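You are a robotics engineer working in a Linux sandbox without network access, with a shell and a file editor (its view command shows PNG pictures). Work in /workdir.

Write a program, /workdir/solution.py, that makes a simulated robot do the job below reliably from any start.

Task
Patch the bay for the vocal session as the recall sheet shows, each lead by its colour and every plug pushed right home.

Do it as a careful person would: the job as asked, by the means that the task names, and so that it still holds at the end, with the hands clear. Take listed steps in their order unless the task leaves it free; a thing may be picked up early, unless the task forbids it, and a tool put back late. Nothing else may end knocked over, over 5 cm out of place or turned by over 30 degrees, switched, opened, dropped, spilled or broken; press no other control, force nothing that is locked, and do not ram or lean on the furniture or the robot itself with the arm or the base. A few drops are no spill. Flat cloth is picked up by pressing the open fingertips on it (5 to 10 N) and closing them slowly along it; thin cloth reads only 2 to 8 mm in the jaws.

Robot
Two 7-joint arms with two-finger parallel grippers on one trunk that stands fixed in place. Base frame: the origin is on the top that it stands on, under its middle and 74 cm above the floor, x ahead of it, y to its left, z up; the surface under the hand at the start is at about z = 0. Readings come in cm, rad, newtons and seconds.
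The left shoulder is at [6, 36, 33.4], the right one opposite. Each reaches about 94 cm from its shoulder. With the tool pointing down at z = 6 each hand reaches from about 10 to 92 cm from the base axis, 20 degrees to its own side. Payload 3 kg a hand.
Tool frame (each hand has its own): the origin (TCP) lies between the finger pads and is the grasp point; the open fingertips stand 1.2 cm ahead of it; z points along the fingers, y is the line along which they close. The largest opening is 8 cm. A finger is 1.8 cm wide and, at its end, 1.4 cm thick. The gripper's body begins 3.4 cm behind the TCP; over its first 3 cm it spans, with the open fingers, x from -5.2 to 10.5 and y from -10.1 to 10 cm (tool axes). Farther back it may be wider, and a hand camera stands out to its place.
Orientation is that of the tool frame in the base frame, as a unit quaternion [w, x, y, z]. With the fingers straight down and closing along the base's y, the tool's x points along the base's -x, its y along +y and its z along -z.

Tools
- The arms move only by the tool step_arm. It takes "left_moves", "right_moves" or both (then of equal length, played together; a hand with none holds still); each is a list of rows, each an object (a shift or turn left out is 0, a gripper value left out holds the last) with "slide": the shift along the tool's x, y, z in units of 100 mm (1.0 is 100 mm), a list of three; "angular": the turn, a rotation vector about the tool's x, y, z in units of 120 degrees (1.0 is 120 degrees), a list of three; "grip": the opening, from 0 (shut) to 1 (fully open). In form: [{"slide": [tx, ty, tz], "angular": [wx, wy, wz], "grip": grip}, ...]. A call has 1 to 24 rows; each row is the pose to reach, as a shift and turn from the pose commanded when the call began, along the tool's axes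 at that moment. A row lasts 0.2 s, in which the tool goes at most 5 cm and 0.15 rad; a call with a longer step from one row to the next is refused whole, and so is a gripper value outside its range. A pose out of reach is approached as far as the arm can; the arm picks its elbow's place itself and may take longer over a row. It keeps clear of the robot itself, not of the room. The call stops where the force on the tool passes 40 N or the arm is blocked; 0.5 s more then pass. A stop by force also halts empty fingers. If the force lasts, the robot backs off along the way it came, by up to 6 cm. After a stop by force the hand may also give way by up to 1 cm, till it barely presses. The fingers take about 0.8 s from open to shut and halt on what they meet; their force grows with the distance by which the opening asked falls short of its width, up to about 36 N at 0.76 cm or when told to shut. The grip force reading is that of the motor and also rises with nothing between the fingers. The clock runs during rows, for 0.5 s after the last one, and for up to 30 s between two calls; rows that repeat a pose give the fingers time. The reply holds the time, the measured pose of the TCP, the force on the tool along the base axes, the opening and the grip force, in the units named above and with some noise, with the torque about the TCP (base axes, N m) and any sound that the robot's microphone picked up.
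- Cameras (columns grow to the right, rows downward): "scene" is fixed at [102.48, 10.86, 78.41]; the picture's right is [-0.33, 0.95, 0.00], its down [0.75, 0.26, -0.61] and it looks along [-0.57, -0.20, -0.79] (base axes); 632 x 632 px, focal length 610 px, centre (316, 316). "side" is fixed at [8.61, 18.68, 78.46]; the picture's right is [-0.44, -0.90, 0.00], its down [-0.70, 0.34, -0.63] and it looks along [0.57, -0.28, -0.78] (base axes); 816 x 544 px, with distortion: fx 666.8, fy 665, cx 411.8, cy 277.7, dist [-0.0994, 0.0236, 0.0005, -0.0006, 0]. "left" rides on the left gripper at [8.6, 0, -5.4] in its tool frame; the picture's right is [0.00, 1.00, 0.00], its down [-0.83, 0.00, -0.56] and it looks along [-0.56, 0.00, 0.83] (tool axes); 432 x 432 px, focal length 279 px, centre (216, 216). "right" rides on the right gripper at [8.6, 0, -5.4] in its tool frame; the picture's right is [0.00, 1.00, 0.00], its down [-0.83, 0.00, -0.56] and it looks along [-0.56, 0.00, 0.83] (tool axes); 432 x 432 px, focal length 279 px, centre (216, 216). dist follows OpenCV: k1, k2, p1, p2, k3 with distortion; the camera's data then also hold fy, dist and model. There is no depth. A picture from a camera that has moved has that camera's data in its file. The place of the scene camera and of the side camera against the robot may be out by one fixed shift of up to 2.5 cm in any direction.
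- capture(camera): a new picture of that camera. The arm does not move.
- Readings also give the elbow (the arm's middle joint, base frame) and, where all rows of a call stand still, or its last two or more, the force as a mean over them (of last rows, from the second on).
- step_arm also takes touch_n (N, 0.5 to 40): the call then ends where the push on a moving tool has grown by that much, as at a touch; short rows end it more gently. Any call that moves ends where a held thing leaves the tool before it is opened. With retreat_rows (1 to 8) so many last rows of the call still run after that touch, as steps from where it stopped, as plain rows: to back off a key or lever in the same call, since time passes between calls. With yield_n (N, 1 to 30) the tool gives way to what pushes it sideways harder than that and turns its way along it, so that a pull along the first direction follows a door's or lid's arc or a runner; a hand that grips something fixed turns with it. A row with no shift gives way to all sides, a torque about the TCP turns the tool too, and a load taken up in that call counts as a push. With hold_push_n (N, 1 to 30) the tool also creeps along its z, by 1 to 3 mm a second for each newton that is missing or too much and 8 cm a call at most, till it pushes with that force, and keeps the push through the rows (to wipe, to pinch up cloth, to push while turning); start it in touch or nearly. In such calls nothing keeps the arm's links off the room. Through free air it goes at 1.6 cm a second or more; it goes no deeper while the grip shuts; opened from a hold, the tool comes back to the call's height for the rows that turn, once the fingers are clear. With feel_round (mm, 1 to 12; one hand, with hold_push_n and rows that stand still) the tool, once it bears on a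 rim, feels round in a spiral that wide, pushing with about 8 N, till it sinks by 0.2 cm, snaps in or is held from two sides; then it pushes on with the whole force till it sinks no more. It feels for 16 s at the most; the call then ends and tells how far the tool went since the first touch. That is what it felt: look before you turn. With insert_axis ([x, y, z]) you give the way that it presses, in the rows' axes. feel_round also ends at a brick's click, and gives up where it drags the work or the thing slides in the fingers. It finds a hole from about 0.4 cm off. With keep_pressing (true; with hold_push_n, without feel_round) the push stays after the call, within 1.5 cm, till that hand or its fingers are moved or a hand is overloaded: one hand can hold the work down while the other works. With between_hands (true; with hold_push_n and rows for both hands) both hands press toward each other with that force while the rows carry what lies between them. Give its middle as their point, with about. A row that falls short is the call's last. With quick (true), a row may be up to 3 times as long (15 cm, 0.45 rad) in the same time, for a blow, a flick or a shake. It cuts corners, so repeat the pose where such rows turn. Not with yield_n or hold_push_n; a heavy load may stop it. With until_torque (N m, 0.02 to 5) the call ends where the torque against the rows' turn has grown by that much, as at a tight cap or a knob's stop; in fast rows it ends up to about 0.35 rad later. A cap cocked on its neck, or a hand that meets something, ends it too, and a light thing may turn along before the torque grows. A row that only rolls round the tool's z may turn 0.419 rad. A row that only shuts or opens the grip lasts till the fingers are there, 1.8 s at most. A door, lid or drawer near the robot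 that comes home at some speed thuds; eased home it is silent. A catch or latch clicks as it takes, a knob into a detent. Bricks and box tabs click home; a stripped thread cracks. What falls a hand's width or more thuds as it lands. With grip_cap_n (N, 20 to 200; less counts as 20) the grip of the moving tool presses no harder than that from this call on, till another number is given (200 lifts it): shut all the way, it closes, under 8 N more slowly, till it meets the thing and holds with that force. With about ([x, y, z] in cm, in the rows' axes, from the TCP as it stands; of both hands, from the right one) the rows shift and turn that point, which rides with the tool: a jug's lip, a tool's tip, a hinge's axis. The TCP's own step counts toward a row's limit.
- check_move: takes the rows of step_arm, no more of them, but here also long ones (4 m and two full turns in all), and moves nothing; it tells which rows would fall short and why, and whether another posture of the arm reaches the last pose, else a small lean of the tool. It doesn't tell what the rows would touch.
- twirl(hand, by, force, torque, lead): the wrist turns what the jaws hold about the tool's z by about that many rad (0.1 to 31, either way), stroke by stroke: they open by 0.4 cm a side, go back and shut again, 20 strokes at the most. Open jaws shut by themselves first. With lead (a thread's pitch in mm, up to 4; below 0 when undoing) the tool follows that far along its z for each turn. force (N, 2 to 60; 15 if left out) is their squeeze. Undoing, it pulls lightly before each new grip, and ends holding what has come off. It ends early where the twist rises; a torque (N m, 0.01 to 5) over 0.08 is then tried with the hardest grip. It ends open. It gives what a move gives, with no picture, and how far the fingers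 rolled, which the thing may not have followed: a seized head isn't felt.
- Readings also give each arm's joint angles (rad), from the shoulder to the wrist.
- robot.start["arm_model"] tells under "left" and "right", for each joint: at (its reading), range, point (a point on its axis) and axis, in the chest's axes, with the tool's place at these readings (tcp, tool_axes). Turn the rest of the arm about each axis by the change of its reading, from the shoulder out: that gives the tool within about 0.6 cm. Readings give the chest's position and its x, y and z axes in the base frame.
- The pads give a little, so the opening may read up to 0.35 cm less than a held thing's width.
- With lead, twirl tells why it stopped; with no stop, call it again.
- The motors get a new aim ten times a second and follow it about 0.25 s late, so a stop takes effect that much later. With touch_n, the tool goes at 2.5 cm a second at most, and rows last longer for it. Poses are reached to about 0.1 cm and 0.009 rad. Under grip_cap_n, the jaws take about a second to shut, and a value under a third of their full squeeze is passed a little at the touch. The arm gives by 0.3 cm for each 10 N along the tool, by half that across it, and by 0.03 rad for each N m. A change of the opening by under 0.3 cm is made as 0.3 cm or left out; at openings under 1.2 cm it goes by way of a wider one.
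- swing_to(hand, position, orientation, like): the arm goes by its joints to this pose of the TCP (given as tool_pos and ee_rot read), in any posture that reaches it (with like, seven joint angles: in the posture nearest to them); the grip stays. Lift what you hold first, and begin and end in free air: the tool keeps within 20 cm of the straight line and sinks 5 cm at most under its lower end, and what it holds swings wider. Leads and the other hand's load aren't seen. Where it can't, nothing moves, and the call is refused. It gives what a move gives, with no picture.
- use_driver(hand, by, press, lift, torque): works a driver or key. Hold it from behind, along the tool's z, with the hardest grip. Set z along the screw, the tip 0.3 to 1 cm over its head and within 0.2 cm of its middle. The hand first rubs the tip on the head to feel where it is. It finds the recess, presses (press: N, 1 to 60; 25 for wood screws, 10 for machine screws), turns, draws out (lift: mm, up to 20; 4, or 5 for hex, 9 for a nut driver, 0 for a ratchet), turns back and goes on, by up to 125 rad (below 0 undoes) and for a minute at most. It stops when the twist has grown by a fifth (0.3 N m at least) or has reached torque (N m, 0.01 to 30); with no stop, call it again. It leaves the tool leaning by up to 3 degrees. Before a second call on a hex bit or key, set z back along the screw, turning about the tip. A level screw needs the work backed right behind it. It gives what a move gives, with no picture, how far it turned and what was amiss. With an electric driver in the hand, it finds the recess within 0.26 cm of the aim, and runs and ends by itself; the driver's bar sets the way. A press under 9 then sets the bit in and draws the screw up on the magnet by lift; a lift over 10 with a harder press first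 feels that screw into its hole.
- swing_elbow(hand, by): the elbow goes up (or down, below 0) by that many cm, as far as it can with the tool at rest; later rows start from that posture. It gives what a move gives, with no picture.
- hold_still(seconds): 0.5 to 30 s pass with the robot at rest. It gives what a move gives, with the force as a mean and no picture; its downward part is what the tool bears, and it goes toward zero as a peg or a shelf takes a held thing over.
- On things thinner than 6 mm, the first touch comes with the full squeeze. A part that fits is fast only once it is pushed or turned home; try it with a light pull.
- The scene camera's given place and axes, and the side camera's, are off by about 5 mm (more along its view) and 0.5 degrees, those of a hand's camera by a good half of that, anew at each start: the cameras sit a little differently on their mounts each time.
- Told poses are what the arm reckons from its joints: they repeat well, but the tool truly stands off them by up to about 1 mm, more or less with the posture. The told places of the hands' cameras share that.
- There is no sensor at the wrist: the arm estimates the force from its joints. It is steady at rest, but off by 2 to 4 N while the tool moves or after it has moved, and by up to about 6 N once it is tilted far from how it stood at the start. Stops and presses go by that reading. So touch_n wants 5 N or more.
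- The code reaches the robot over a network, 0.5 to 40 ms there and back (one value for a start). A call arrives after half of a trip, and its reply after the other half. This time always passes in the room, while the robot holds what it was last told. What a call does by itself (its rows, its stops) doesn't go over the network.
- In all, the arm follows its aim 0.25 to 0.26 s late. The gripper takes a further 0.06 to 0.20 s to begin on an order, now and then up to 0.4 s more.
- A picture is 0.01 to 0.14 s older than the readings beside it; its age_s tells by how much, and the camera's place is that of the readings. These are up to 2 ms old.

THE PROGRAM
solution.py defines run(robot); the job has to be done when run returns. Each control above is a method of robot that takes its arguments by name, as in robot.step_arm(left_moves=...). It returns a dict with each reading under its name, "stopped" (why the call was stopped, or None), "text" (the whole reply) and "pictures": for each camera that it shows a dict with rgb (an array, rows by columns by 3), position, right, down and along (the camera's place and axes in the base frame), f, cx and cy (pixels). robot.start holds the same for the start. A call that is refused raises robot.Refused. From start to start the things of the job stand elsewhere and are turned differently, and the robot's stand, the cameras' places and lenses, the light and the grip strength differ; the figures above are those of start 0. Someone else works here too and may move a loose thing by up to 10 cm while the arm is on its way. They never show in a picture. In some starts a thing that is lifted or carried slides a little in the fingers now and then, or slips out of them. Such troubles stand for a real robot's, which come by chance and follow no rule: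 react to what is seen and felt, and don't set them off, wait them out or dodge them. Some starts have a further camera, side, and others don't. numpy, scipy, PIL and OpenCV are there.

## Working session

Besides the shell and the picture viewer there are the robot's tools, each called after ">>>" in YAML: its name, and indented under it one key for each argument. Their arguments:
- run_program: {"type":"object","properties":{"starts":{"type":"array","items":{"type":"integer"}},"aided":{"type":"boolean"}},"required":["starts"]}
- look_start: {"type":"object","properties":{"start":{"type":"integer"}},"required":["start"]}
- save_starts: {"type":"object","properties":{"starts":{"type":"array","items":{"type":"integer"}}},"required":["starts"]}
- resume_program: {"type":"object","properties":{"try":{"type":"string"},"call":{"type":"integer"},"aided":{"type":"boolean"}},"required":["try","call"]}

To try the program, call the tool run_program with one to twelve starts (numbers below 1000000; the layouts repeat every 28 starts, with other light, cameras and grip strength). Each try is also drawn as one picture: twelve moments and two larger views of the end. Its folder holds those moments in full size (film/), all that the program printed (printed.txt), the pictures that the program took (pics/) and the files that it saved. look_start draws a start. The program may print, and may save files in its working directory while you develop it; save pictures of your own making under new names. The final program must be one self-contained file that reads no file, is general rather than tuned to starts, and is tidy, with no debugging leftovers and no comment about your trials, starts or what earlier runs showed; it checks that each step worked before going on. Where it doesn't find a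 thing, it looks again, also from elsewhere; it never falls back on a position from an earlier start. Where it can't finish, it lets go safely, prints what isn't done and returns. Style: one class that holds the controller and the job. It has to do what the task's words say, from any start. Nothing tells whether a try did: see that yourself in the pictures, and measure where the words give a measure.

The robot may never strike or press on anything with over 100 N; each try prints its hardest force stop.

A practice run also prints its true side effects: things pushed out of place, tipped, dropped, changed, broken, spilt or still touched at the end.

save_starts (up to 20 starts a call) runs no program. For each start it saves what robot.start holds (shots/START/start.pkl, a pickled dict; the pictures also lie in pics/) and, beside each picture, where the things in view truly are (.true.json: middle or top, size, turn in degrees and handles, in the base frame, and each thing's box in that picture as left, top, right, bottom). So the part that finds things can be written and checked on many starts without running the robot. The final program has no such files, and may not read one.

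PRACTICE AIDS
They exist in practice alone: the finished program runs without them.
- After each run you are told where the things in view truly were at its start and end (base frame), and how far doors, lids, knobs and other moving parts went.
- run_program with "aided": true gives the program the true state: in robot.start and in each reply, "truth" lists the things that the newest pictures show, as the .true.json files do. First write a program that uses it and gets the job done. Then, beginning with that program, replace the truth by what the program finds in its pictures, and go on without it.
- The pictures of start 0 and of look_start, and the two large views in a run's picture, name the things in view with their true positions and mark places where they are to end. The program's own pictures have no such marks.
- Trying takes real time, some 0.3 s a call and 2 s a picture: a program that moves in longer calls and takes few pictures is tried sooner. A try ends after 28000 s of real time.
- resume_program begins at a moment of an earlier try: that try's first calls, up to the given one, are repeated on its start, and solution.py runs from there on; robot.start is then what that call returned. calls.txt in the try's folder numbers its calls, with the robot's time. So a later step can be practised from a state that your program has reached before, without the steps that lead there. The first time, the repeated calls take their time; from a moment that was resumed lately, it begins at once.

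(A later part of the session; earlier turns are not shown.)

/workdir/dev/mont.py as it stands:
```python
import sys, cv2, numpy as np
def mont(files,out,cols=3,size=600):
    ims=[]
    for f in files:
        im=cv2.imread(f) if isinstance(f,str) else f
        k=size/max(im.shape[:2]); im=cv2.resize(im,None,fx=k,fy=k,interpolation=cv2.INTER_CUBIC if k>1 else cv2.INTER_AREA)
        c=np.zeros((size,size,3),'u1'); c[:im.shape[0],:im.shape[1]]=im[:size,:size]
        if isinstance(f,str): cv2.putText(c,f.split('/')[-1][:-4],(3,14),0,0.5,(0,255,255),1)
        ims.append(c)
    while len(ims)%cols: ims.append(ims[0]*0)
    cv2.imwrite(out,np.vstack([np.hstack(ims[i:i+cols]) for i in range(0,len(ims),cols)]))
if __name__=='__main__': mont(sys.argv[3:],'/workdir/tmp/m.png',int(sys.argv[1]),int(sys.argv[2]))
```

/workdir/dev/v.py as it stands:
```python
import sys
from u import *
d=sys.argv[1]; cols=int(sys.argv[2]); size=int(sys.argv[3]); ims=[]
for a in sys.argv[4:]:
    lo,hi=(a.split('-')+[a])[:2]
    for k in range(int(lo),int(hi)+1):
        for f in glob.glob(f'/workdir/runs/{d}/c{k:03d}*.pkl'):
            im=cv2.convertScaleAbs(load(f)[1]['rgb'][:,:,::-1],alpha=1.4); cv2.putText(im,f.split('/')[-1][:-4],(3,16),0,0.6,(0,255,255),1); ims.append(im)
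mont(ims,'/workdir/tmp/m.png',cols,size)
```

```bash
cd /workdir/dev; cat src/10_motion.py
```

```text
    # ---------------------------------------------------------------- kinematics

    def arm_model(self, hand):
        model = self.robot.start["arm_model"][hand]
        chest = pose(self.readings["chest position"], np.transpose(self.readings["chest axes"]))
        low, high = np.transpose(model["range"])
        return SimpleNamespace(at=np.array(model["at"]), low=low, high=high,
                               points=transform(chest, np.array(model["point"])),
                               axes=unit(np.array(model["axis"]) @ chest[:3, :3].T),
                               tool=chest @ pose(model["tcp"], np.transpose(model["tool_axes"])))

    def forward(self, hand, angles):
        """Tool poses, joint places and joint axes for rows of joint angles."""
        arm = self.arms[hand]
        link = np.tile(np.eye(4), (len(angles), 1, 1))
        step = link.copy()
        places, axes = [], []
        for point, axis, change in zip(arm.points, arm.axes, (angles - arm.at).T):
            places.append(link[:, :3, :3] @ point + link[:, :3, 3])
            axes.append(link[:, :3, :3] @ axis)
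            step[:, :3, :3] = Rotation.from_rotvec(change[:, None] * axis).as_matrix()
            step[:, :3, 3] = point - step[:, :3, :3] @ point
            link = link @ step
        return link @ arm.tool, np.stack(places, axis=1), np.stack(axes, axis=1)

    def postures(self, hand, tools, seeds=None):
        """Joint angles for each tool pose and how awkward they are (inf: out of reach)."""
        arm = self.arms[hand]
        centre, half = (arm.low + arm.high) / 2, (arm.high - arm.low) / 2
        angles = np.zeros((len(tools), 7)) + (arm.at if seeds is None else seeds)
        for k in range(45):
            now, places, axes = self.forward(hand, angles)
            error = np.hstack([(tools - now)[:, :3, 3] / 30, rotation_vector(tools @ inv(now))])
            jacobian = np.concatenate([np.cross(axes, now[:, None, :3, 3] - places) / 30, axes], axis=2)
            used = (angles - centre) / half
            ease = -0.1 * (used + 6 * used ** 5) * (10 <= k < 37)
            wanted = error - np.einsum("nj,nji->ni", ease, jacobian)
            gram = jacobian.transpose(0, 2, 1) @ jacobian + 2e-3 * np.eye(6)
            change = ease + (jacobian @ np.linalg.solve(gram, wanted[..., None]))[..., 0]
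            angles += change / np.maximum(abs(change).max(axis=1, keepdims=True) / 0.5, 1)
            if seeds is None and k < 10:
                angles[:, :6] = np.clip(angles, arm.low, arm.high)[:, :6]
                angles[:, 6] = (angles[:, 6] - centre[6] + np.pi) % (2 * np.pi) + centre[6] - np.pi
            else:
                angles = np.clip(angles, arm.low, arm.high)
        margin = (half - abs(angles - centre)).min(axis=1)
        length = norm(arm.points[3] - arm.points[0]) + norm(arm.points[5] - arm.points[3])
        slack = length - norm(places[:, 5] - places[:, 0], axis=1)
        gap = self.arm_gap(hand, places)
        cost = 3 * (ramp(margin, 0.7, 0) ** 2 + ramp(slack, 7, 0) ** 2 + ramp(gap, 5, 0) ** 2)
        usable = (norm(error, axis=1) < 3e-3) & (margin > 0.08) & (slack > 1.2) & (gap > 0.5)
        return angles, np.where(usable, cost, np.inf)

    # ---------------------------------------------------------------- clearances

    def room_gap(self, points, bay_box=BAY_BOX):
        """Distance of points from the table, the bay, the sheet and the rest of the room."""
        gaps = [points[..., 2]] + [box_gap(points, box) for box in ROOM_BOXES]
        for place, box in ((self.bay, bay_box), (self.sheet, SHEET_BOX)):
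            if place is not None:
                gaps.append(box_gap(transform(inv(place), points), box))
        return np.min(gaps, axis=0)

    def hand_gap(self, tools, opening, bay_box=BAY_BOX):
        points = np.concatenate([box_points(box, 3) for box in hand_boxes(opening)])
        return self.room_gap(transform(tools, points), bay_box).min(axis=1)

    def arm_gap(self, hand, places):
        """Clearance of an arm's links from the room and from where the other arm parks."""
        ends = places[:, [2, 3, 5, 6]]
        links = np.concatenate([ends[:, :-1] + t * np.diff(ends, axis=1) for t in np.linspace(0, 1, 6)], axis=1)
        other = box_gap(links * [1, -1 if hand == "left" else 1, 1], PARK_BOX)
        return np.minimum(self.room_gap(links), other).min(axis=1) - 7

    @staticmethod
    def ball_gaps(tools, opening, balls):
        """Distance of each ball (x, y, z, radius) from the hand at each tool pose."""
        local = transform(inv(tools), balls[:, :3])
        return np.min([box_gap(local, box) for box in hand_boxes(opening)], axis=0) - balls[:, 3]

    # ---------------------------------------------------------------- motion

    def call(self, control, **arguments):
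        """Uses a control of the robot and tells why it stopped early, if it did."""
        try:
            reply = getattr(self.robot, control)(**arguments)
        except self.robot.Refused as refusal:
            raise RuntimeError(f"{control} was refused: {refusal}") from None
        self.readings.update(reply)
        return reply["stopped"]

    def tool(self, hand):
        w, x, y, z = self.readings[hand + "_ee_rot"]
        return pose(self.readings[hand + "_tool_pos"], Rotation.from_quat([x, y, z, w]).as_matrix())

    def joints(self, hand):
        return np.array(self.readings[hand + "_joint angles"])

    def opening(self, hand):
        return self.readings[hand + "_gripper_width"]

    def move(self, hand, *goals, opening=None, pace=3.5, **options):
        """Moves the tool straight through the goals and tells why it stopped early, if it did."""
        path, last = [], self.aim[hand]
        for goal in goals:
            change = inv(last) @ goal
            spin = rotation_vector(change)
            steps = 1 + int(max(norm(change[:3, 3]) / pace, norm(spin) / 0.14))
            path += [last @ pose(t * change[:3, 3], Rotation.from_rotvec(t * spin).as_matrix())
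                     for t in np.arange(1, steps + 1) / steps]
            last = goal
        self.parked.discard(hand)
        for first in range(0, len(path), 24):
            part = np.array(path[first:first + 24])
            rows = [{"slide": (change[:3, 3] / 10).tolist(),
                     "angular": (np.degrees(rotation_vector(change)) / 120).tolist(),
                     **({} if opening is None else {"grip": opening / 8})}
                    for change in inv(self.aim[hand]) @ part]
            stopped = self.call("step_arm", **{hand + "_moves": rows}, **options)
            if not stopped and norm((self.tool(hand) - part[-1])[:3, 3]) > 2:
                stopped = "the arm fell short"
            self.aim[hand] = self.tool(hand) if stopped or "hold_push_n" in options else part[-1]
            if stopped:
                return stopped
        return None

    def move_freely(self, hand, *goals, **options):
        stopped = self.move(hand, *goals, **options)
        if stopped:
            raise RuntimeError(stopped)

    def shifted(self, hand, by):
        return pose(by) @ self.aim[hand]

    def set_fingers(self, hand, opening):
        self.move(hand, self.aim[hand], opening=opening)

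    def way_gaps(self, hand, start, end):
        """Clearances along the way from one posture to another, the cables' arches included."""
        tools, places, _ = self.forward(hand, np.linspace(start, end, 16))
        hand_gap = self.hand_gap(tools, 8, CABLE_BOX if self.proud else BAY_BOX)
        return np.minimum(np.minimum(hand_gap, self.arm_gap(hand, places) + 2), 4)

    def route(self, hand, goal):
        """The postures to swing through so as to reach the goal posture through free air."""
        def free(gaps):
            return (gaps > np.linspace(gaps[0], gaps[-1], len(gaps)) - 1).all()

        start = self.joints(hand)
        if free(self.way_gaps(hand, start, goal)):
            return [goal]
        seeds = start + self.random.random((80, 1)) * (goal - start)
        shifts = self.random.uniform([-15, -5, 0], [10, 20, 30], (80, 3))
        tools = np.array([pose(by) for by in shifts]) @ self.forward(hand, seeds)[0]
        vias, costs = self.postures(hand, tools, seeds)
        costs += abs(vias - start).sum(axis=1) + abs(vias - goal).sum(axis=1)
        for via in vias[np.argsort(costs)[:np.isfinite(costs).sum()]]:
            there = self.way_gaps(hand, start, via)
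            if there[-1] > 3 and free(there) and free(self.way_gaps(hand, via, goal)):
                return [via, goal]
        raise RuntimeError("no free way for the arm")

    def swing(self, hand, goal):
        for angles in self.route(hand, goal):
            tool = self.forward(hand, angles[None])[0][0]
            x, y, z, w = Rotation.from_matrix(tool[:3, :3]).as_quat().tolist()
            self.parked.discard(hand)
            stopped = self.call("swing_to", hand=hand, position=tool[:3, 3].tolist(),
                                orientation=[w, x, y, z], like=angles.tolist())
            self.aim[hand] = self.tool(hand) if stopped else frame(tool[:3, 3], tool[:3, 2], tool[:3, 0])
            if stopped:
                raise RuntimeError(stopped)

    def park(self, hand):
        """Takes the hand out of the way, high in front of its own shoulder."""
        if hand not in self.parked:
            tool = frame(PARK_PLACE * [1, 1 if hand == "left" else -1, 1], -Z, -X)
            self.swing(hand, self.postures(hand, tool[None])[0][0])
            self.parked.add(hand)

    def travel(self, hand, goal):
        """Takes an empty hand to a posture, with the other hand out of the way."""
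        self.park(HANDS[hand == "left"])
        self.swing(hand, goal)
```

```bash
cd /workdir/dev; cat src/20_look.py; cat src/90_tail.py
```

```text
    # ---------------------------------------------------------------- looking

    def as_view(self, name, picture):
        raw, focal = np.asarray(picture["rgb"]), np.array([picture["f"], picture.get("fy", picture["f"])])
        centre = np.array([picture["cx"], picture["cy"]]) - 0.5
        if "dist" in picture:
            matrix = np.array([[focal[0], 0, centre[0]], [0, focal[1], centre[1]], [0, 0, 1]])
            raw = cv2.undistort(raw, matrix, np.array(picture["dist"]))
        told = frame(picture["position"], np.array(picture["along"]), np.array(picture["right"]))
        view = SimpleNamespace(name=name, raw=raw, focal=focal, centre=centre, told=told)
        if name in HANDS:
            view.tool, view.opening = self.tool(name), self.opening(name)
        return self.develop(view)

    def develop(self, view):
        """Applies the camera's calibration and white balance, and masks the fingers out."""
        view.camera = view.told @ self.correction[view.name]
        view.rgb = (view.raw / self.grey[view.name]).astype(np.float32)
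        view.clear = np.ones(view.raw.shape[:2], np.float32)
        if view.name in HANDS:
            tool = view.told @ inv(self.mount[view.name])
            for box in hand_boxes(view.opening)[:6]:
                corners = project(view, transform(tool, lattice(*box.T)))
                cv2.fillConvexPoly(view.clear, cv2.convexHull(corners.astype(np.int32)), 0)
        return view

    def look(self, hand):
        self.call("hold_still", seconds=0.5)
        self.call("capture", camera=hand)
        return self.as_view(hand, self.readings["pictures"][hand])

    def direction(self, heading, elevation=0):
        return (self.bay @ turn(Z, heading) @ turn(X, elevation))[:3, 1]

    def look_at(self, target, heading, elevation, distance, hands=HANDS, rolls=range(0, 360, 30)):
        """A picture of the target from about this side; roll 0 has the fingers below the camera."""
        cameras, costs = [], []
        for aside, higher, farther, roll in itertools.product((0, -20, 20), (0, 15), (0, 6), rolls):
            away = self.direction(heading + aside, elevation + higher)
            camera = frame(target + (distance + farther) * away, -away, self.direction(heading + aside + 90))
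            cameras.append(camera @ turn(Z, roll))
            costs.append(abs(aside) / 8 + higher / 5 + farther / 2)
        options = []
        for hand in hands:
            tools = np.array(cameras) @ inv(self.mount[hand])
            clear = self.hand_gap(tools, 8, CABLE_BOX if self.proud else BAY_BOX) > 2.5
            if clear.any():
                angles, cost = self.postures(hand, tools[clear])
                cost += np.array(costs)[clear] + 0.6 * norm(angles - self.joints(hand), axis=1)
                options.append((cost.min() + 3 * (hand in self.parked), hand, angles[cost.argmin()]))
        cost, hand, angles = min(options, key=lambda option: option[0], default=(np.inf, None, None))
        if not np.isfinite(cost):
            raise RuntimeError("no hand can look from there")
        self.travel(hand, angles)
        if self.opening(hand) < 7:
            self.set_fingers(hand, 8)
        return self.look(hand)

    def views_of(self, target, sides, count, **options):
        """Pictures from the first so many of these sides that a hand can look from."""
        views = []
        for side in sides:
            if len(views) < count:
                try:
                    views.append(self.look_at(target, *side, **options))
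                except RuntimeError:
                    continue
        return views

    # ---------------------------------------------------------------- the bay

    def spot_bay(self, views):
        """The bay's rough pose from its blue top; its front faces the robot's middle line."""
        xs, ys = np.arange(15, 95, 0.5), np.arange(-55, 55, 0.5)
        plane = lattice(xs, ys, [BAY_HEIGHT]).reshape(len(xs), len(ys), 3)
        patch = lattice(*[np.arange(-17, 17.1, 0.5)] * 2, [-3])
        best, found = 0.45, None
        for view in views:
            hue, saturation, _ = cv2.split(cv2.cvtColor(blur(view.rgb, 1), cv2.COLOR_RGB2HSV))
            blue = sample((abs(hue - 212) < 22) & (saturation > 0.42), project(view, plane))
            for yaw in range(-45, 46, 5):
                gap = box_gap(transform(turn(Z, -yaw), patch), BAY_BOX).reshape(69, 69)
                rim = (gap > 0) & (gap < 2.5)
                fit = cv2.filter2D(blue, -1, (gap <= 0) / (gap <= 0).sum() - 0.4 * rim / rim.sum())
                if fit.max() > best:
                    centre = plane[np.unravel_index(fit.argmax(), fit.shape)]
                    best, found = fit.max(), pose(centre) @ turn(Z, yaw + 180 * (centre[1] > 0))
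        return found

    def socket_pixels(self, view):
        """The sockets that a picture shows: their places on the bay and their pixels."""
        steps = np.arange(-20, 20, 0.08)
        plane = transform(self.bay, lattice(steps, steps, [0])).reshape(len(steps), len(steps), 3)
        value = sample(view.raw.max(axis=2) * view.clear, project(view, plane))
        ring = (abs(norm(lattice(*[np.arange(-7, 8)] * 2), axis=1) - 6.3) < 0.6).reshape(15, 15)
        around = cv2.erode(blur(value, 0.8), ring.astype(np.uint8))
        hole = np.log((around + 10) / (blur(value, 1.8) + 10))
        peaks = np.argwhere((hole == cv2.dilate(hole, disc(9))) & (hole > 0.15))
        spots = []
        for i, j in sorted(peaks, key=lambda peak: -hole[tuple(peak)])[:50]:
            near = np.s_[max(i - 6, 0):i + 7, max(j - 6, 0):j + 7]
            inside = norm(plane[near] - plane[i, j], axis=2) < 0.5
            weight = ramp(value[near], around[i, j], (around[i, j] + value[near].min()) / 2) * inside + 1e-9
            spots.append(np.average(plane[near].reshape(-1, 3), axis=0, weights=weight.ravel()))
        spots, grid = np.reshape(spots, (-1, 3)), SOCKETS.reshape(-1, 3)
        best, found = 0, None
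        for first, last in itertools.permutations(spots, 2):
            scale = norm(first - last) / norm(grid[0] - grid[7])
            if abs(scale - 1) < 0.12 and unit(first - last) @ self.bay[:3, 0] > 0.9:
                for row in (REAR, FRONT):
                    guess = transform(frame(first, Z, first - last), scale * (grid - SOCKETS[row, 0]))
                    apart = norm(guess[:, None] - spots, axis=2)
                    hit = apart.min(axis=1) < 0.4
                    score = ramp(apart.min(axis=1), 0.8, 0).sum()
                    if hit.sum() >= 11 and score > best:
                        best, found = score, (grid[hit], project(view, spots[apart.argmin(axis=1)[hit]]))
        return found

    def calibrate(self, hand):
        """Measures the bay's pose and the hand camera's true mount from the sockets."""
        seen = []
        under, over = (150, 180, 210), (-30, 0, 30)
        for heading, elevation, distance, rolls in (
                (0, 75, 26, over), (50, 55, 25, over), (45, 45, 22, under), (0, 42, 21, under),
                (-25, 55, 23, under), (0, 60, 28, under), (20, 65, 30, over), (-20, 50, 28, over)):
            if len(seen) < 4:
                for view in self.views_of(self.bay[:3, 3], [(heading, elevation, distance)], 1,
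                                          hands=[hand], rolls=rolls):
                    sockets = self.socket_pixels(view)
                    if sockets:
                        seen.append((view, *sockets))
        if len(seen) < 3:
            raise RuntimeError("the bay's sockets were not found")
        self.adjust(hand, seen)

    def adjust(self, hand, seen):
        def small(values):
            return pose(values[:3], Rotation.from_rotvec(values[3:6]).as_matrix())

        def bay_pose(values):
            return pose(values[6:9]) @ level @ turn(Z, values[9])

        def misfit(values):
            errors = [values[:6] / [0.4, 0.4, 0.8, 0.007, 0.007, 0.007], values[8:9] / 0.1]
            for view, places, pixels in seen:
                view.camera = view.told @ small(values)
                errors.append((project(view, transform(bay_pose(values), places)) - pixels).ravel())
            return np.concatenate(errors)

        level = pose((BAY_HEIGHT - self.bay[2, 3]) * Z) @ self.bay
        fit = least_squares(misfit, np.zeros(10), loss="soft_l1", x_scale="jac")
        if np.median(abs(fit.fun)) > 1.5:
            raise RuntimeError("the pictures of the bay do not agree")
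        self.correction[hand] = small(fit.x)
        self.bay = self.bay_for[hand] = bay_pose(fit.x)
        mount = np.mean([inv(view.tool) @ view.told for view, _, _ in seen], axis=0)
        self.mount[hand] = frame(mount[:3, 3], mount[:3, 2], mount[:3, 0])
        table = transform(self.bay, lattice(np.arange(-16, 16, 0.5), np.arange(8, 16, 0.5), [-BAY_HEIGHT]))
        shades = np.concatenate([sample(view.raw * view.clear[..., None], project(view, table))
                                 for view, _, _ in seen])
        self.grey[hand] = np.median(shades[shades.min(axis=1) > 0], axis=0)

    def socket_place(self, socket, hand=None):
        return transform(self.bay_for.get(hand, self.bay), SOCKETS[socket])

    # ---------------------------------------------------------------- the sheet

    def climb(self, score, spread, rounds=10, count=200):
        """The values near zero with the best score, by drawing ever closer round the best."""
        mean, scatter = np.zeros(len(spread)), np.diag(np.square(spread))
        for _ in range(rounds):
            values = self.random.multivariate_normal(mean, scatter, count)
            best = values[np.argsort(-score(values))[:count // 10]]
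            scatter = 0.3 * scatter + 0.7 * np.cov(best.T)
            mean = best.mean(axis=0)
        return mean, score(mean[None])[0]

    def sheet_pose(self, view):
        """Fits the diagram's two rows of dots to the picture."""
        def poses(values):
            result = np.tile(np.eye(4), (len(values), 1, 1))
            result[:, :3, 3] = values[:, :3] - BAY_HEIGHT * Z
            result[:, :3, :3] = Rotation.from_euler("ZX", values[:, 3:] + [180, SHEET_SLOPE], True).as_matrix()
            return self.bay @ result

        def score(values):
            return sample(dots, project(view, transform(poses(values), DOTS.reshape(-1, 3)))).mean(axis=1)

        scale = pixels_per_cm(view, transform(self.bay, np.array([0, -20, 11])))
        ground = cv2.medianBlur(view.raw, 2 * int(2.5 * scale) + 1) + 10.0
        ratio = np.log((blur(view.raw, 0.7) + 10) / ground)
        marked = np.maximum(ramp(ratio.mean(axis=2), 0.03, 0.12), ramp(np.ptp(ratio, axis=2), 0.2, 0.5))
        dots = blur(marked, 0.45 * scale) - blur(marked, 1.3 * scale)
        grid = lattice(np.arange(-20, 20, 0.6), np.arange(-32, -4, 0.6), [0], np.arange(-36, 37, 2.5), [0])
        rough = grid[score(grid).argmax()]
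        fine, fit = self.climb(lambda values: score(rough + values), [0.4, 0.4, 0.05, 1.5, 0.3])
        return poses((rough + fine)[None])[0] if fit > 0.3 else None

    def read_sheet(self):
        """Finds the sheet and reads off which two sockets each coloured line joins."""
        diagram = transform(self.bay, np.array([0, -20, 10]))
        for side in ((0, 35, 42), (15, 45, 42), (-15, 35, 46), (30, 40, 50)):
            for view in self.views_of(diagram, [side], 1, hands=self.bay_for, rolls=(0, 90, 180, 270)):
                sheet = self.sheet_pose(view)
                patch = {} if sheet is None else self.lines_on(view, sheet)
                if len({socket for ends in patch.values() for socket in ends}) == 2 * len(HUES):
                    self.sheet, self.patch = sheet, patch
                    return
        raise RuntimeError("the recall sheet could not be read")

    @staticmethod
    def lines_on(view, sheet):
        dots = transform(sheet, DOTS)
        share = np.linspace(0, 1, 30)[:, None]
        lines = dots[REAR][:, None, None] * (1 - share) + dots[FRONT][None, :, None] * share
        patch = {}
        for colour in HUES:
            drawn = sample(colour_map(view, colour, pixels_per_cm(view, dots[0, 4])), project(view, lines)).mean(axis=2)
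            rear, front = np.unravel_index(drawn.argmax(), drawn.shape)
            if drawn.max() > 0.5:
                patch[colour] = ((REAR, int(rear)), (FRONT, int(front)))
        return patch

    # ---------------------------------------------------------------- the plugs

    @staticmethod
    def likeness(plugs, views, maps, margin):
        """How well each plug's outline fits the pictures, compared this far in and outside."""
        total = 0
        for view, image in zip(views, maps):
            points, normals = outline(plugs, view.camera[:3, 3])
            inner = sample(image, project(view, points - margin * normals))
            outer = sample(image, project(view, points + margin * normals))
            body = (inner - outer)[:, METAL == 0].mean(axis=1)
            total = total + body - 0.25 * inner[:, METAL == 1].mean(axis=1)
        return total / len(views)

    @staticmethod
    def varied(plug, values):
        """The plug shifted (sideways, up, along) and tilted (sideways, up) about its barrel."""
        up, side, along = frame(plug[0], plug[1], Z + 1e-3 * Y)[:3, :3].T
        axis = unit(along + values[:, 3:5] @ [side, up])
        centre = middle(plug) + values[:, :3] @ [side, up, along]
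        return np.stack([centre - BARREL / 2 * axis, axis], axis=1)

    def refine(self, plug, views, maps, flat):
        """The best fitting plug near this one, and its fit; a flat one stays on the table."""
        free = 0 if flat else 1
        values, fit = self.climb(lambda values: self.likeness(self.varied(plug, values), views, maps, 0.16),
                                 [0.2, 0.2 * free, 0.35, 0.14, 0.14 * free], rounds=9, count=150)
        return self.varied(plug, values[None])[0], fit

    def search(self, colour, views, centre, extent, height=0):
        """Plugs of a colour round a place, flat on the table or anyhow up to a height; best first."""
        scales = [pixels_per_cm(view, centre) for view in views]
        maps = [colour_map(view, colour, scale) * view.clear for view, scale in zip(views, scales)]
        steps = np.arange(-extent, extent, 0.3)
        places = lattice(centre[0] + steps, centre[1] + steps, BARREL_R + np.arange(0, height + 0.1, 0.35))
        blob = np.min([sample(blur(image, 0.4 * scale) - 0.6 * blur(image, 1.3 * scale), project(view, places))
                       for view, image, scale in zip(views, maps, scales)], axis=0)
        places = places[np.argsort(-blob)[:(blob > 0.25).sum()]]
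        places = places[np.sort(np.unique(np.round(places / 0.7), axis=0, return_index=True)[1])[:400]]
        turns = np.arange(130) * 2.4 if height else np.radians(np.arange(0, 360, 12))
        rise = np.linspace(-0.3, 1, 130) if height else 0 * turns
        axes = np.column_stack([np.sqrt(1 - rise ** 2) * np.cos(turns), np.sqrt(1 - rise ** 2) * np.sin(turns), rise])
        rough = []
        for place in places:
            plugs = np.stack([place - BARREL / 2 * axes, axes], axis=1)
            fits = self.likeness(plugs, views, maps, 0.3)
            rough.append((plugs[fits.argmax()], fits.max()))
        found = []
        for plug, _ in self.distinct(rough, 0.25)[:6]:
            for start in (plug, np.array([plug[0] + BARREL * plug[1], -plug[1]])):
                found.append(self.refine(start, views, maps, flat=not height))
        return self.distinct(found, 0.3)

    @staticmethod
    def distinct(found, least):
        kept = []
        for plug, fit in sorted(found, key=lambda item: -item[1]):
            if fit > least and all(norm(middle(plug) - middle(other)) > 1.2 for other, _ in kept):
                kept.append((plug, fit))
        return kept

    # ---------------------------------------------------------------- the job

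    def prepare(self):
        for hand in HANDS:
            self.move_freely(hand, self.shifted(hand, max(0, 40 - self.aim[hand][2, 3]) * Z), opening=8)
        for hand in HANDS:
            self.park(hand)
        views = []
        for name in sorted(set(self.grey) - set(HANDS)):
            self.call("capture", camera=name)
            self.bay = self.spot_bay([self.as_view(name, self.readings["pictures"][name])])
            if self.bay is not None:
                break
        self.sheet = self.bay @ pose([0, -6, -BAY_HEIGHT]) @ turn(Z, 180) @ turn(X, SHEET_SLOPE)
        self.calibrate("left")
        self.read_sheet()
        self.calibrate("right")

    def work(self):
        self.prepare()
        for x in (-17, 0, 17):
            self.views_of(transform(self.bay, np.array([x, 12, -5])), [(30, 80, 34)], 1)
        for x in (-12, 12):
            self.views_of(transform(self.bay, np.array([x, 12, -5])), [(70, 60, 24), (-30, 60, 24)], 2, hands=["left"])


def run(robot):
    PatchJob(robot).work()
```

```bash
cd /workdir/dev; cat dbg.py; cat off.py
```

```text
# ======================= development harness
import pickle, time, traceback, builtins
np.set_printoptions(precision=2, suppress=True, linewidth=200)
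_log = open("log.txt", "w", buffering=1)
def log(*a): builtins.print(*a, file=_log)
class Proxy:
    def __init__(s, r): s.r = r; s.start = r.start; s.Refused = r.Refused; s.n = 0; s.truth = None
    def __getattr__(s, name):
        def f(**kw):
            try: o = getattr(s.r, name)(**kw)
            except s.Refused as e:
                log('   REFUSED', name, e); raise
            s.n += 1; s.truth = o.get('truth')
            h = kw.get('hand') or ('left' if 'left_moves' in kw else 'right' if 'right_moves' in kw else None)
            if h:
                extra = {k: v for k, v in o.items() if 'sound' in k or 'heard' in k or 'went' in k}
                log('   #%d t%.0f' % (s.n, o['time_s']), name[:5], h[0], o[h + '_tool_pos'], 'F', o[h + '_contact_force'], 'w', o[h + '_gripper_width'],
                    'q', np.round(o[h + '_joint angles'], 1).tolist(), (o['stopped'] or '').split(';')[0][-70:], list(extra.values()) or '')
            return o
        return f
def fmt(v):
    if isinstance(v, np.ndarray): return str(np.round(v[:3, 2:].T if v.shape == (4, 4) else v, 2).tolist()) if v.size <= 16 else 'arr'
    if isinstance(v, SimpleNamespace): return 'v%d' % v.n if hasattr(v, 'raw') else fmt(vars(v))
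    if isinstance(v, (list, tuple)): return '(' + ', '.join(fmt(x) for x in v) + ')'
    if isinstance(v, dict): return '{' + ', '.join(f'{k}:{fmt(x)}' for k, x in v.items()) + '}'
    if isinstance(v, (float, np.floating)): return '%.2f' % v
    return str(v)
def state(j): return {k: getattr(j, k) for k in ('arms', 'grey', 'correction', 'mount', 'bay', 'bay_for', 'sheet', 'patch', 'proud', 'loose', 'parked', 'aim')}
def true_plugs(j, colour):
    return [(t['centre'], t.get('yaw'), t.get('tilt')) for t in j.robot.truth or [] if t['name'] == f'{colour} jack plug']
def trace(name, before=False):
    if not hasattr(PatchJob, name): return
    static = isinstance(PatchJob.__dict__[name], staticmethod); g = getattr(PatchJob, name)
    def f(self, *a, **k):
        t = time.time()
        if a and isinstance(a[0], str) and a[0] in HUES and before: self.colour = a[0]
        if before:
            log('>', name, fmt(a), '#%d' % self.robot.n)
            pickle.dump(state(self), open('s%03d.pkl' % self.robot.n, 'wb'))
        try: r = g(*a, **k) if static else g(self, *a, **k)
        except RuntimeError as e:
            log('! ', name, 'failed:', e); raise
        c = next((x for x in a if isinstance(x, str) and x in HUES), None)
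        log('<', name, '' if before else fmt(a), '->', fmt(r), '%.1fs' % (time.time() - t), ('TRUE %s' % true_plugs(self, c)) if c and self.robot.truth else '')
        return r
    setattr(PatchJob, name, f)
_as_view = PatchJob.as_view
def as_view(self, name, picture):
    v = _as_view(self, name, picture); v.n = self.nv = getattr(self, 'nv', -1) + 1
    d = {k: x for k, x in vars(v).items() if k not in ('raw', 'rgb', 'clear')}
    d['png'] = cv2.imencode('.png', v.raw)[1]; d['truth'] = self.robot.truth; d['state'] = state(self)
    pickle.dump(d, open('v%03d.pkl' % v.n, 'wb')); log('   view v%d' % v.n, name)
    return v
PatchJob.as_view = as_view
_adjust = PatchJob.adjust
def adjust(self, hand, seen):
    _adjust(self, hand, seen); c = self.correction[hand]
    log('calib', hand, [len(s[1]) for s in seen], c[:3, 3], np.degrees(rotation_vector(c)), 'bay', self.bay[:3, 3], np.degrees(rotation_vector(self.bay))[2].round(2), 'grey', self.grey[hand])
PatchJob.adjust = adjust
for n in ('spot_bay', 'sheet_pose', 'lines_on', 'search', 'held_plug', 'seating', 'confirm', 'choose_grasp', 'choose_seat'): trace(n)
for n in ('advance', 'pick', 'carry', 'insert', 'release', 'recover', 'relay', 'unplug', 'inspect', 'find', 'survey', 'reseat'): trace(n, True)
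_look_at = PatchJob.look_at
def look_at(self, *a, **k):
    try: return _look_at(self, *a, **k)
    except RuntimeError as e:
        log('!  look_at', fmt(a), e); raise
PatchJob.look_at = look_at
def run(robot):
    t = time.time(); j = PatchJob(Proxy(robot))
    try: j.work()
    except Exception: log(traceback.format_exc())
    log('END', fmt(j.proud), '%.0fs' % (time.time() - t))
import pickle, glob, time, sys
from sol import *
from mont import mont
np.set_printoptions(precision=2, suppress=True, linewidth=200)
def job(start=0):
    o=pickle.load(open(f'/workdir/shots/{start%28}/start.pkl','rb'))
    return PatchJob(SimpleNamespace(start=o,Refused=KeyError))
def load(run,n,j=None,last=False):
    d=pickle.load(open(f'/workdir/runs/{run}/v{n:03d}.pkl','rb'))
    if j is None:
        j=job(); st=pickle.load(open(sorted(glob.glob(f'/workdir/runs/{run}/v*.pkl'))[-1],'rb'))['state'] if last else d['state']
        vars(j).update(st)
    v=SimpleNamespace(**d); v.raw=cv2.imdecode(d['png'],1)
    return j,j.develop(v)
def show(v,plugs=(),k=2,gain=None,img=None):
    im=v.raw[:,:,::-1] if img is None else cv2.cvtColor((np.clip(img,0,1)*255).astype('u1'),cv2.COLOR_GRAY2BGR)
    im=cv2.resize(im,None,fx=k,fy=k,interpolation=cv2.INTER_CUBIC)
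    if gain: im=cv2.convertScaleAbs(im,alpha=gain)
    for p in plugs:
        for uv in project(v,outline(np.array(p)[None],v.camera[:3,3])[0][0]): cv2.circle(im,tuple(int(x) for x in (uv+.5)*k),1,(255,0,255),-1)
    cv2.putText(im,'v%d %s'%(v.n,v.name),(3,22),0,.8,(0,255,255),2)
    return im
def truth(v,colour):
    return [t for t in v.truth or [] if t['name']==colour+' jack plug']
if __name__=='__main__':
    run=sys.argv[1]; ims=[]
    for a in sys.argv[4:]:
        lo,hi=(a.split('-')+[a])[:2]
        for n in range(int(lo),int(hi)+1):
            v=load(run,n)[1]; ims.append(show(v,gain=min(1.6,150/np.median(v.raw))))
    mont(ims,'/workdir/tmp/m.png',int(sys.argv[2]),int(sys.argv[3]))
```

View /workdir/start0/pics/000_scene.png

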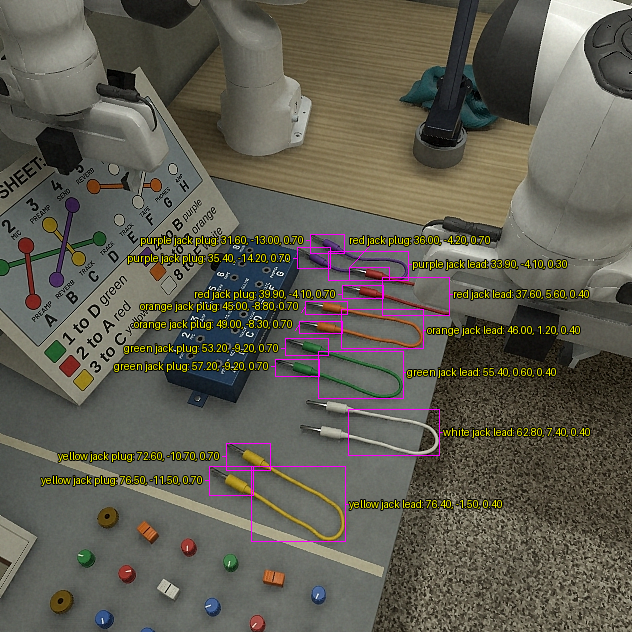

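```bash
cd /workdir/dev; cat base.py b2.py | head -220; ls ../runs
```

```text
import numpy as np, cv2, pickle, time, json
from scipy.spatial.transform import Rotation as Rot
np.set_printoptions(precision=2, suppress=True, linewidth=160)
def unit(v):
    v=np.asarray(v,float); return v/np.linalg.norm(v)
def q2R(q): return Rot.from_quat([q[1],q[2],q[3],q[0]]).as_matrix()
def R2q(R):
    x,y,z,w=Rot.from_matrix(R).as_quat(); return [float(w),float(x),float(y),float(z)]
def rot(axis,deg): return Rot.from_rotvec(unit(axis)*np.radians(deg)).as_matrix()
def frame(z,x):
    z=unit(z); x=unit(np.asarray(x,float)-z*(z@np.asarray(x,float))); return np.stack([x,np.cross(z,x),z],1)
UP=np.array([0,0,1.])
class B:
    def __init__(s,robot):
        s.r=robot; s.last=robot.start if 'left_tool_pos' in robot.start else robot.hold_still(seconds=0.5); s.n=0; s.cmd={}
        for h in('left','right'): s.cmd[h]=s.pose(h)
    def pose(s,h): return np.array(s.last[h+'_tool_pos'],float), q2R(s.last[h+'_ee_rot'])
    def rep(s,h,tag=''):
        L=s.last
        print(tag,'t',L['time_s'],h,L[h+'_tool_pos'],'F',L[h+'_contact_force'],'w',L[h+'_gripper_width'],L[h+'_grip_force'],(L['stopped'] or '')[27:70],[l for l in L['text'].split('\n') if 'sound' in l or 'click' in l or 'heard' in l] or '')
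    def row(s,h,p,R,grip=None):
        p0,R0=s.cmd[h]
        d={'slide':(R0.T@(p-p0)/10).tolist(),'angular':(Rot.from_matrix(R0.T@R).as_rotvec()/np.radians(120)).tolist()}
        if grip is not None: d['grip']=float(grip/8)
        return d
    def move(s,h,p=None,R=None,grip=None,step=4.,astep=0.13,hold=0,**kw):
        p0,R0=s.cmd[h]
        p=p0 if p is None else np.asarray(p,float); R=R0 if R is None else R
        w=Rot.from_matrix(R0.T@R).as_rotvec()
        n=int(max(1,np.ceil(np.linalg.norm(p-p0)/step),np.ceil(np.linalg.norm(w)/astep)))
        P=[(p0+(p-p0)*k/n,R0@Rot.from_rotvec(w*k/n).as_matrix()) for k in range(1,n+1)]+[(p,R)]*hold
        while P:
            c,P=P[:20],P[20:]
            s.last=s.r.step_arm(**{h+'_moves':[s.row(h,a,b,grip) for a,b in c]},**kw)
            if s.last['stopped'] or 'hold_push_n' in kw:
                s.cmd[h]=s.pose(h); break
            s.cmd[h]=c[-1]
            if np.linalg.norm(s.pose(h)[0]-c[-1][0])>1.5: s.cmd[h]=s.pose(h); print('fell short')
        return s.last
    def swing(s,h,p,R,like=None):
        kw={} if like is None else {'like':[float(x) for x in like]}
        s.last=s.r.swing_to(hand=h,position=[float(x) for x in p],orientation=R2q(R),**kw)
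        s.cmd[h]=(np.asarray(p,float),R) if not s.last['stopped'] else s.pose(h)
    def cap(s,c,tag=''):
        o=s.r.capture(camera=c); s.last={**s.last,**o}
        pickle.dump(s.last,open(f'c{s.n:03d}_{c}{tag}.pkl','wb')); s.n+=1
        return o
    def plugs(s,col):
        return [t for t in s.truth() if t['name']==col+' jack plug']
    def truth(s):
        t=s.last.get('truth'); return t['things'] if isinstance(t,dict) else t
MODEL={'left': {'at': [0.23771, 0.26616, 0.08692, 1.75999, -0.02548, 1.11666, 0.33231], 'range': [[-2.86234, 2.86234], [-1.72788, 1.72788], [-2.86234, 2.86234], [0.10472, 3.03687], [-2.86234, 2.86234], [-0.57596, 3.12414], [-3.64774, 2.07694]], 'point': [[6.0, 36.0, 0.0], [6.0, 36.0, 0.0], [14.08, 34.04, 30.49], [21.62, 31.48, 28.33], [57.72, 19.23, 18.89], [57.72, 19.23, 18.89], [66.04, 16.36, 8.18]], 'axis': [[0.0, 0.0, -1.0], [0.2354, 0.9719, 0.0], [-0.2557, 0.0619, -0.9648], [0.3159, 0.9485, -0.0228], [-0.8493, 0.2934, 0.4388], [0.3266, 0.9452, 0.0001], [0.0002, -0.0002, 1.0]], 'slides': [False, False, False, False, False, False, False], 'tcp': [66.03, 16.36, -1.82], 'tool_axes': [[-1.0, 0.0004, 0.0002], [0.0004, 1.0, 0.0002], [-0.0002, 0.0002, -1.0]]}, 'right': {'at': [0.01571, -0.10594, 0.00628, 2.30017, 0.00052, 0.94649, 0.02251], 'range': [[-2.86234, 2.86234], [-1.72788, 1.72788], [-2.86234, 2.86234], [0.10472, 3.03687], [-2.86234, 2.86234], [-0.57596, 3.12414], [-3.64774, 2.07694]], 'point': [[6.0, -36.0, 0.0], [6.0, -36.0, 0.0], [2.66, -36.05, 31.43], [10.86, -35.87, 32.3], [46.84, -35.09, 16.57], [46.84, -35.09, 16.57], [55.65, -34.9, 5.88]], 'axis': [[0.0, 0.0, 1.0], [-0.0157, 0.9999, 0.0], [-0.1057, -0.0017, 0.9944], [-0.0219, 0.9998, -0.0007], [0.8116, 0.0174, -0.5839], [-0.0217, 0.9998, -0.0003], [0.0007, -0.0003, -1.0]], 'slides':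 [False, False, False, False, False, False, False], 'tcp': [55.66, -34.91, -4.12], 'tool_axes': [[-1.0, 0.0008, -0.0007], [0.0008, 1.0, -0.0003], [0.0007, -0.0003, -1.0]]}}
import builtins
_log=open("log.txt","w",buffering=1)
def print(*a): builtins.print(*a,file=_log)
class C(B):
    def __init__(s,robot):
        super().__init__(robot)
        st=robot.start
        m=st.get('arm_model',MODEL)
        s.arm={h:Arm(m[h],np.array([0,0,33.4])) for h in('left','right')}
    def q(s,h): return np.array(s.last[h+'_joint angles'])
    def sw(s,h,p,R,q0=None):
        q,e,m=s.arm[h].ik(np.array(p,float),R,s.q(h) if q0 is None else q0)
        print('swing',h,q,round(e,4),round(m,2)); s.swing(h,p,R,q); s.rep(h)
    def still(s,t=0.5): s.last={**s.last,**s.r.hold_still(seconds=t)}
    def campose(s,pos,target,xdir):
        R=frame(np.array(target,float)-pos,xdir)@rot([0,1,0],34.2)
        return np.array(pos)-R@np.array([8.6,0,-5.4]),R
    def shots(s,*cs,col=None):
        s.still()
        for c in cs: s.cap(c)
        if col: print('   ',[(t['centre'],t.get('yaw'),t.get('tilt')) for t in s.plugs(col)])
D=frame([0,0,-1],[-1,0,0])
003_start0
004_start0
005_start0
006_start0
008_start0
008_start28
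008_start56
008_start84
009_start0
010_start0
011_start0
011_start28
011_start56
011_start84
012_start0
012_start28
012_start56
012_start84
013_start7
014_start1
014_start10
014_start11
014_start13
014_start18
014_start2
014_start21
014_start25
014_start3
014_start4
014_start5
014_start7
```

```bash
cd /workdir/dev; wc -l e*.py t*.py v.py u.py; cat e7.py; cat e8.py
```

```text
   22 e1.py
   18 e2.py
   12 e3.py
   35 e4.py
   87 e5.py
    6 e6.py
   11 e7.py
   50 e8.py
   40 e9.py
   41 t1.py
   13 t2.py
   20 t3.py
   17 t4.py
    9 v.py
   25 u.py
  406 total
def run(robot):
    b=C(robot)
    b.move('right',[40,-35,45],D)
    b.move('left',*b.campose([62,5,45],[10,0,30],[0,1,0])); b.shots('left')
    b.move('left',*b.campose([50,25,45],[10,0,30],[-1,1,0])); b.shots('left')
    b.move('left',*b.campose([45,15,50],[5,0,55],[-.3,1,0])); b.shots('left')
    b.move('left',*b.campose([50,15,50],[30,-60,30],[-1,0,0])); b.shots('left')
    b.move('left',*b.campose([72,-3,22],[86,-5,0],[-1,0,0])); b.shots('left')
    b.move('left',*b.campose([70,8,8],[86,-5,1],-UP)); b.shots('left')
    o=robot.check_move(left_moves=[dict(slide=[0,0,3]),dict(slide=[0,0,-1],angular=[0,0,1.4])]); print(o)
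    o=robot.check_move(left_moves=[dict(slide=[0,0,-1])]); print(o)
def sock(i,j): return np.array([62.9-3.1*i,-23.15+4.2*j,5.0])
def run(robot):
    b=C(robot); t=time.time(); h='left'; col='green'
    V={66.03:0,64.62:1,49.65:2,54.36:3}[robot.start['left_tool_pos'][0]]
    b.move('right',[30,-40,40],D)
    OBS=b.campose([30,-20,22],[55,-16,8],[-1,0,0])
    b.sw('right',*OBS)
    b.shots('scene')
    pl=sorted(b.plugs(col),key=lambda t:t['centre'][0])[1]
    Y=rot(UP,pl['yaw']-180); d=Y@[0,-1,0]
    R=Y@frame([0,-1,-1],UP); P=np.array(pl['centre'])-1.3*d; P[2]=1.45
    b.sw(h,P+[0,6,10],R,[0.43, 0.81, 0.27, 1.83, 1.48, 0.44, 0.78])
    b.move(h,P+[0,0,2],grip=2.6,hold=3); b.rep(h)
    for z in(1.7,1.55,1.45,1.35):
        b.move(h,[P[0],P[1],z],hold=3); b.rep(h,z)
    b.move(h,grip=0); b.rep(h)
    b.move(h,[np.clip(P[0],40,65),-4,11.5])
    R=frame([0,-1,-1],-UP)
    b.move(h,R=b.cmd[h][1]@rot(UP,170),astep=.4)
    S=sock(3,1); T=S+[0,0.8,4.8]
    b.move(h,T+[0,12,1.],R)
    b.move(h,T+[0,0,1.],step=2)
    def held(): return np.array(max(b.plugs(col),key=lambda t:t['centre'][2])['centre'])
    def rep(tag):
        L=b.last; print(tag,'cmd',b.cmd[h][0],'pos',L[h+'_tool_pos'],'F',np.array(L[h+'_contact_force'])-F0,'plug',held(),max(b.plugs(col),key=lambda t:t['centre'][2]).get('tilt'),(L['stopped'] or '')[:150],L.get('sound',''))
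    Cm=R@np.diag([.015,.015,.03])@R.T
    offs=[[(0,0),(.1,0),(.2,0),(.3,0)],[(0,0),(0,.15),(0,-.15),(0,.25),(0,-.25)],[(0,0),(-.15,0),(-.25,0),(-.35,0)],[(0,0),(.3,0),(0,.5)]][V]
    for n,o in enumerate(offs):
        b.shots('right','left'); F0=np.array(b.last[h+'_contact_force'])
        off=held()-b.pose(h)[0]; print('=== offset',o,'inhand',off,'F0',F0)
        H=S+[o[0],o[1],0.4]-off
        b.move(h,H+[0,0,3.5],hold=3); rep('above')
        if V==3:
            b.move(h,H+[0,0,3.1],hold=1)
            b.move(h,hold=3,hold_push_n=30,feel_round=6,insert_axis=(R.T@-UP).tolist()); rep('feel'); print(b.last['text'][:900])
        else:
            for dz in(2.8,2.5,2.0,1.5):
                b.move(h,H+[0,0,dz],step=.3,hold=3); rep(dz)
                if b.last[h+'_contact_force'][2]-F0[2]>14 and dz>1.8: break
            else:
                H[:2]=S[:2]-off[:2]
                for dz,F in((1.2,10),(1,15),(.8,20),(.4,20),(0,20),(0,26),(0,32),(0,0)):
                    b.move(h,H+[0,0,dz]+Cm@[0,0,-F],step=.3,hold=3); rep((dz,F))
        H[:2]=S[:2]-off[:2]
        if n==0:
            b.shots('right','left')
            for dz in(.2,.4,.6,.8,1.,1.3,1.6):
                b.move(h,H+[0,0,dz],step=.3,hold=3); rep(('pull',dz))
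        b.move(h,H+[0,0,4],step=.5)
    print(time.time()-t)
```

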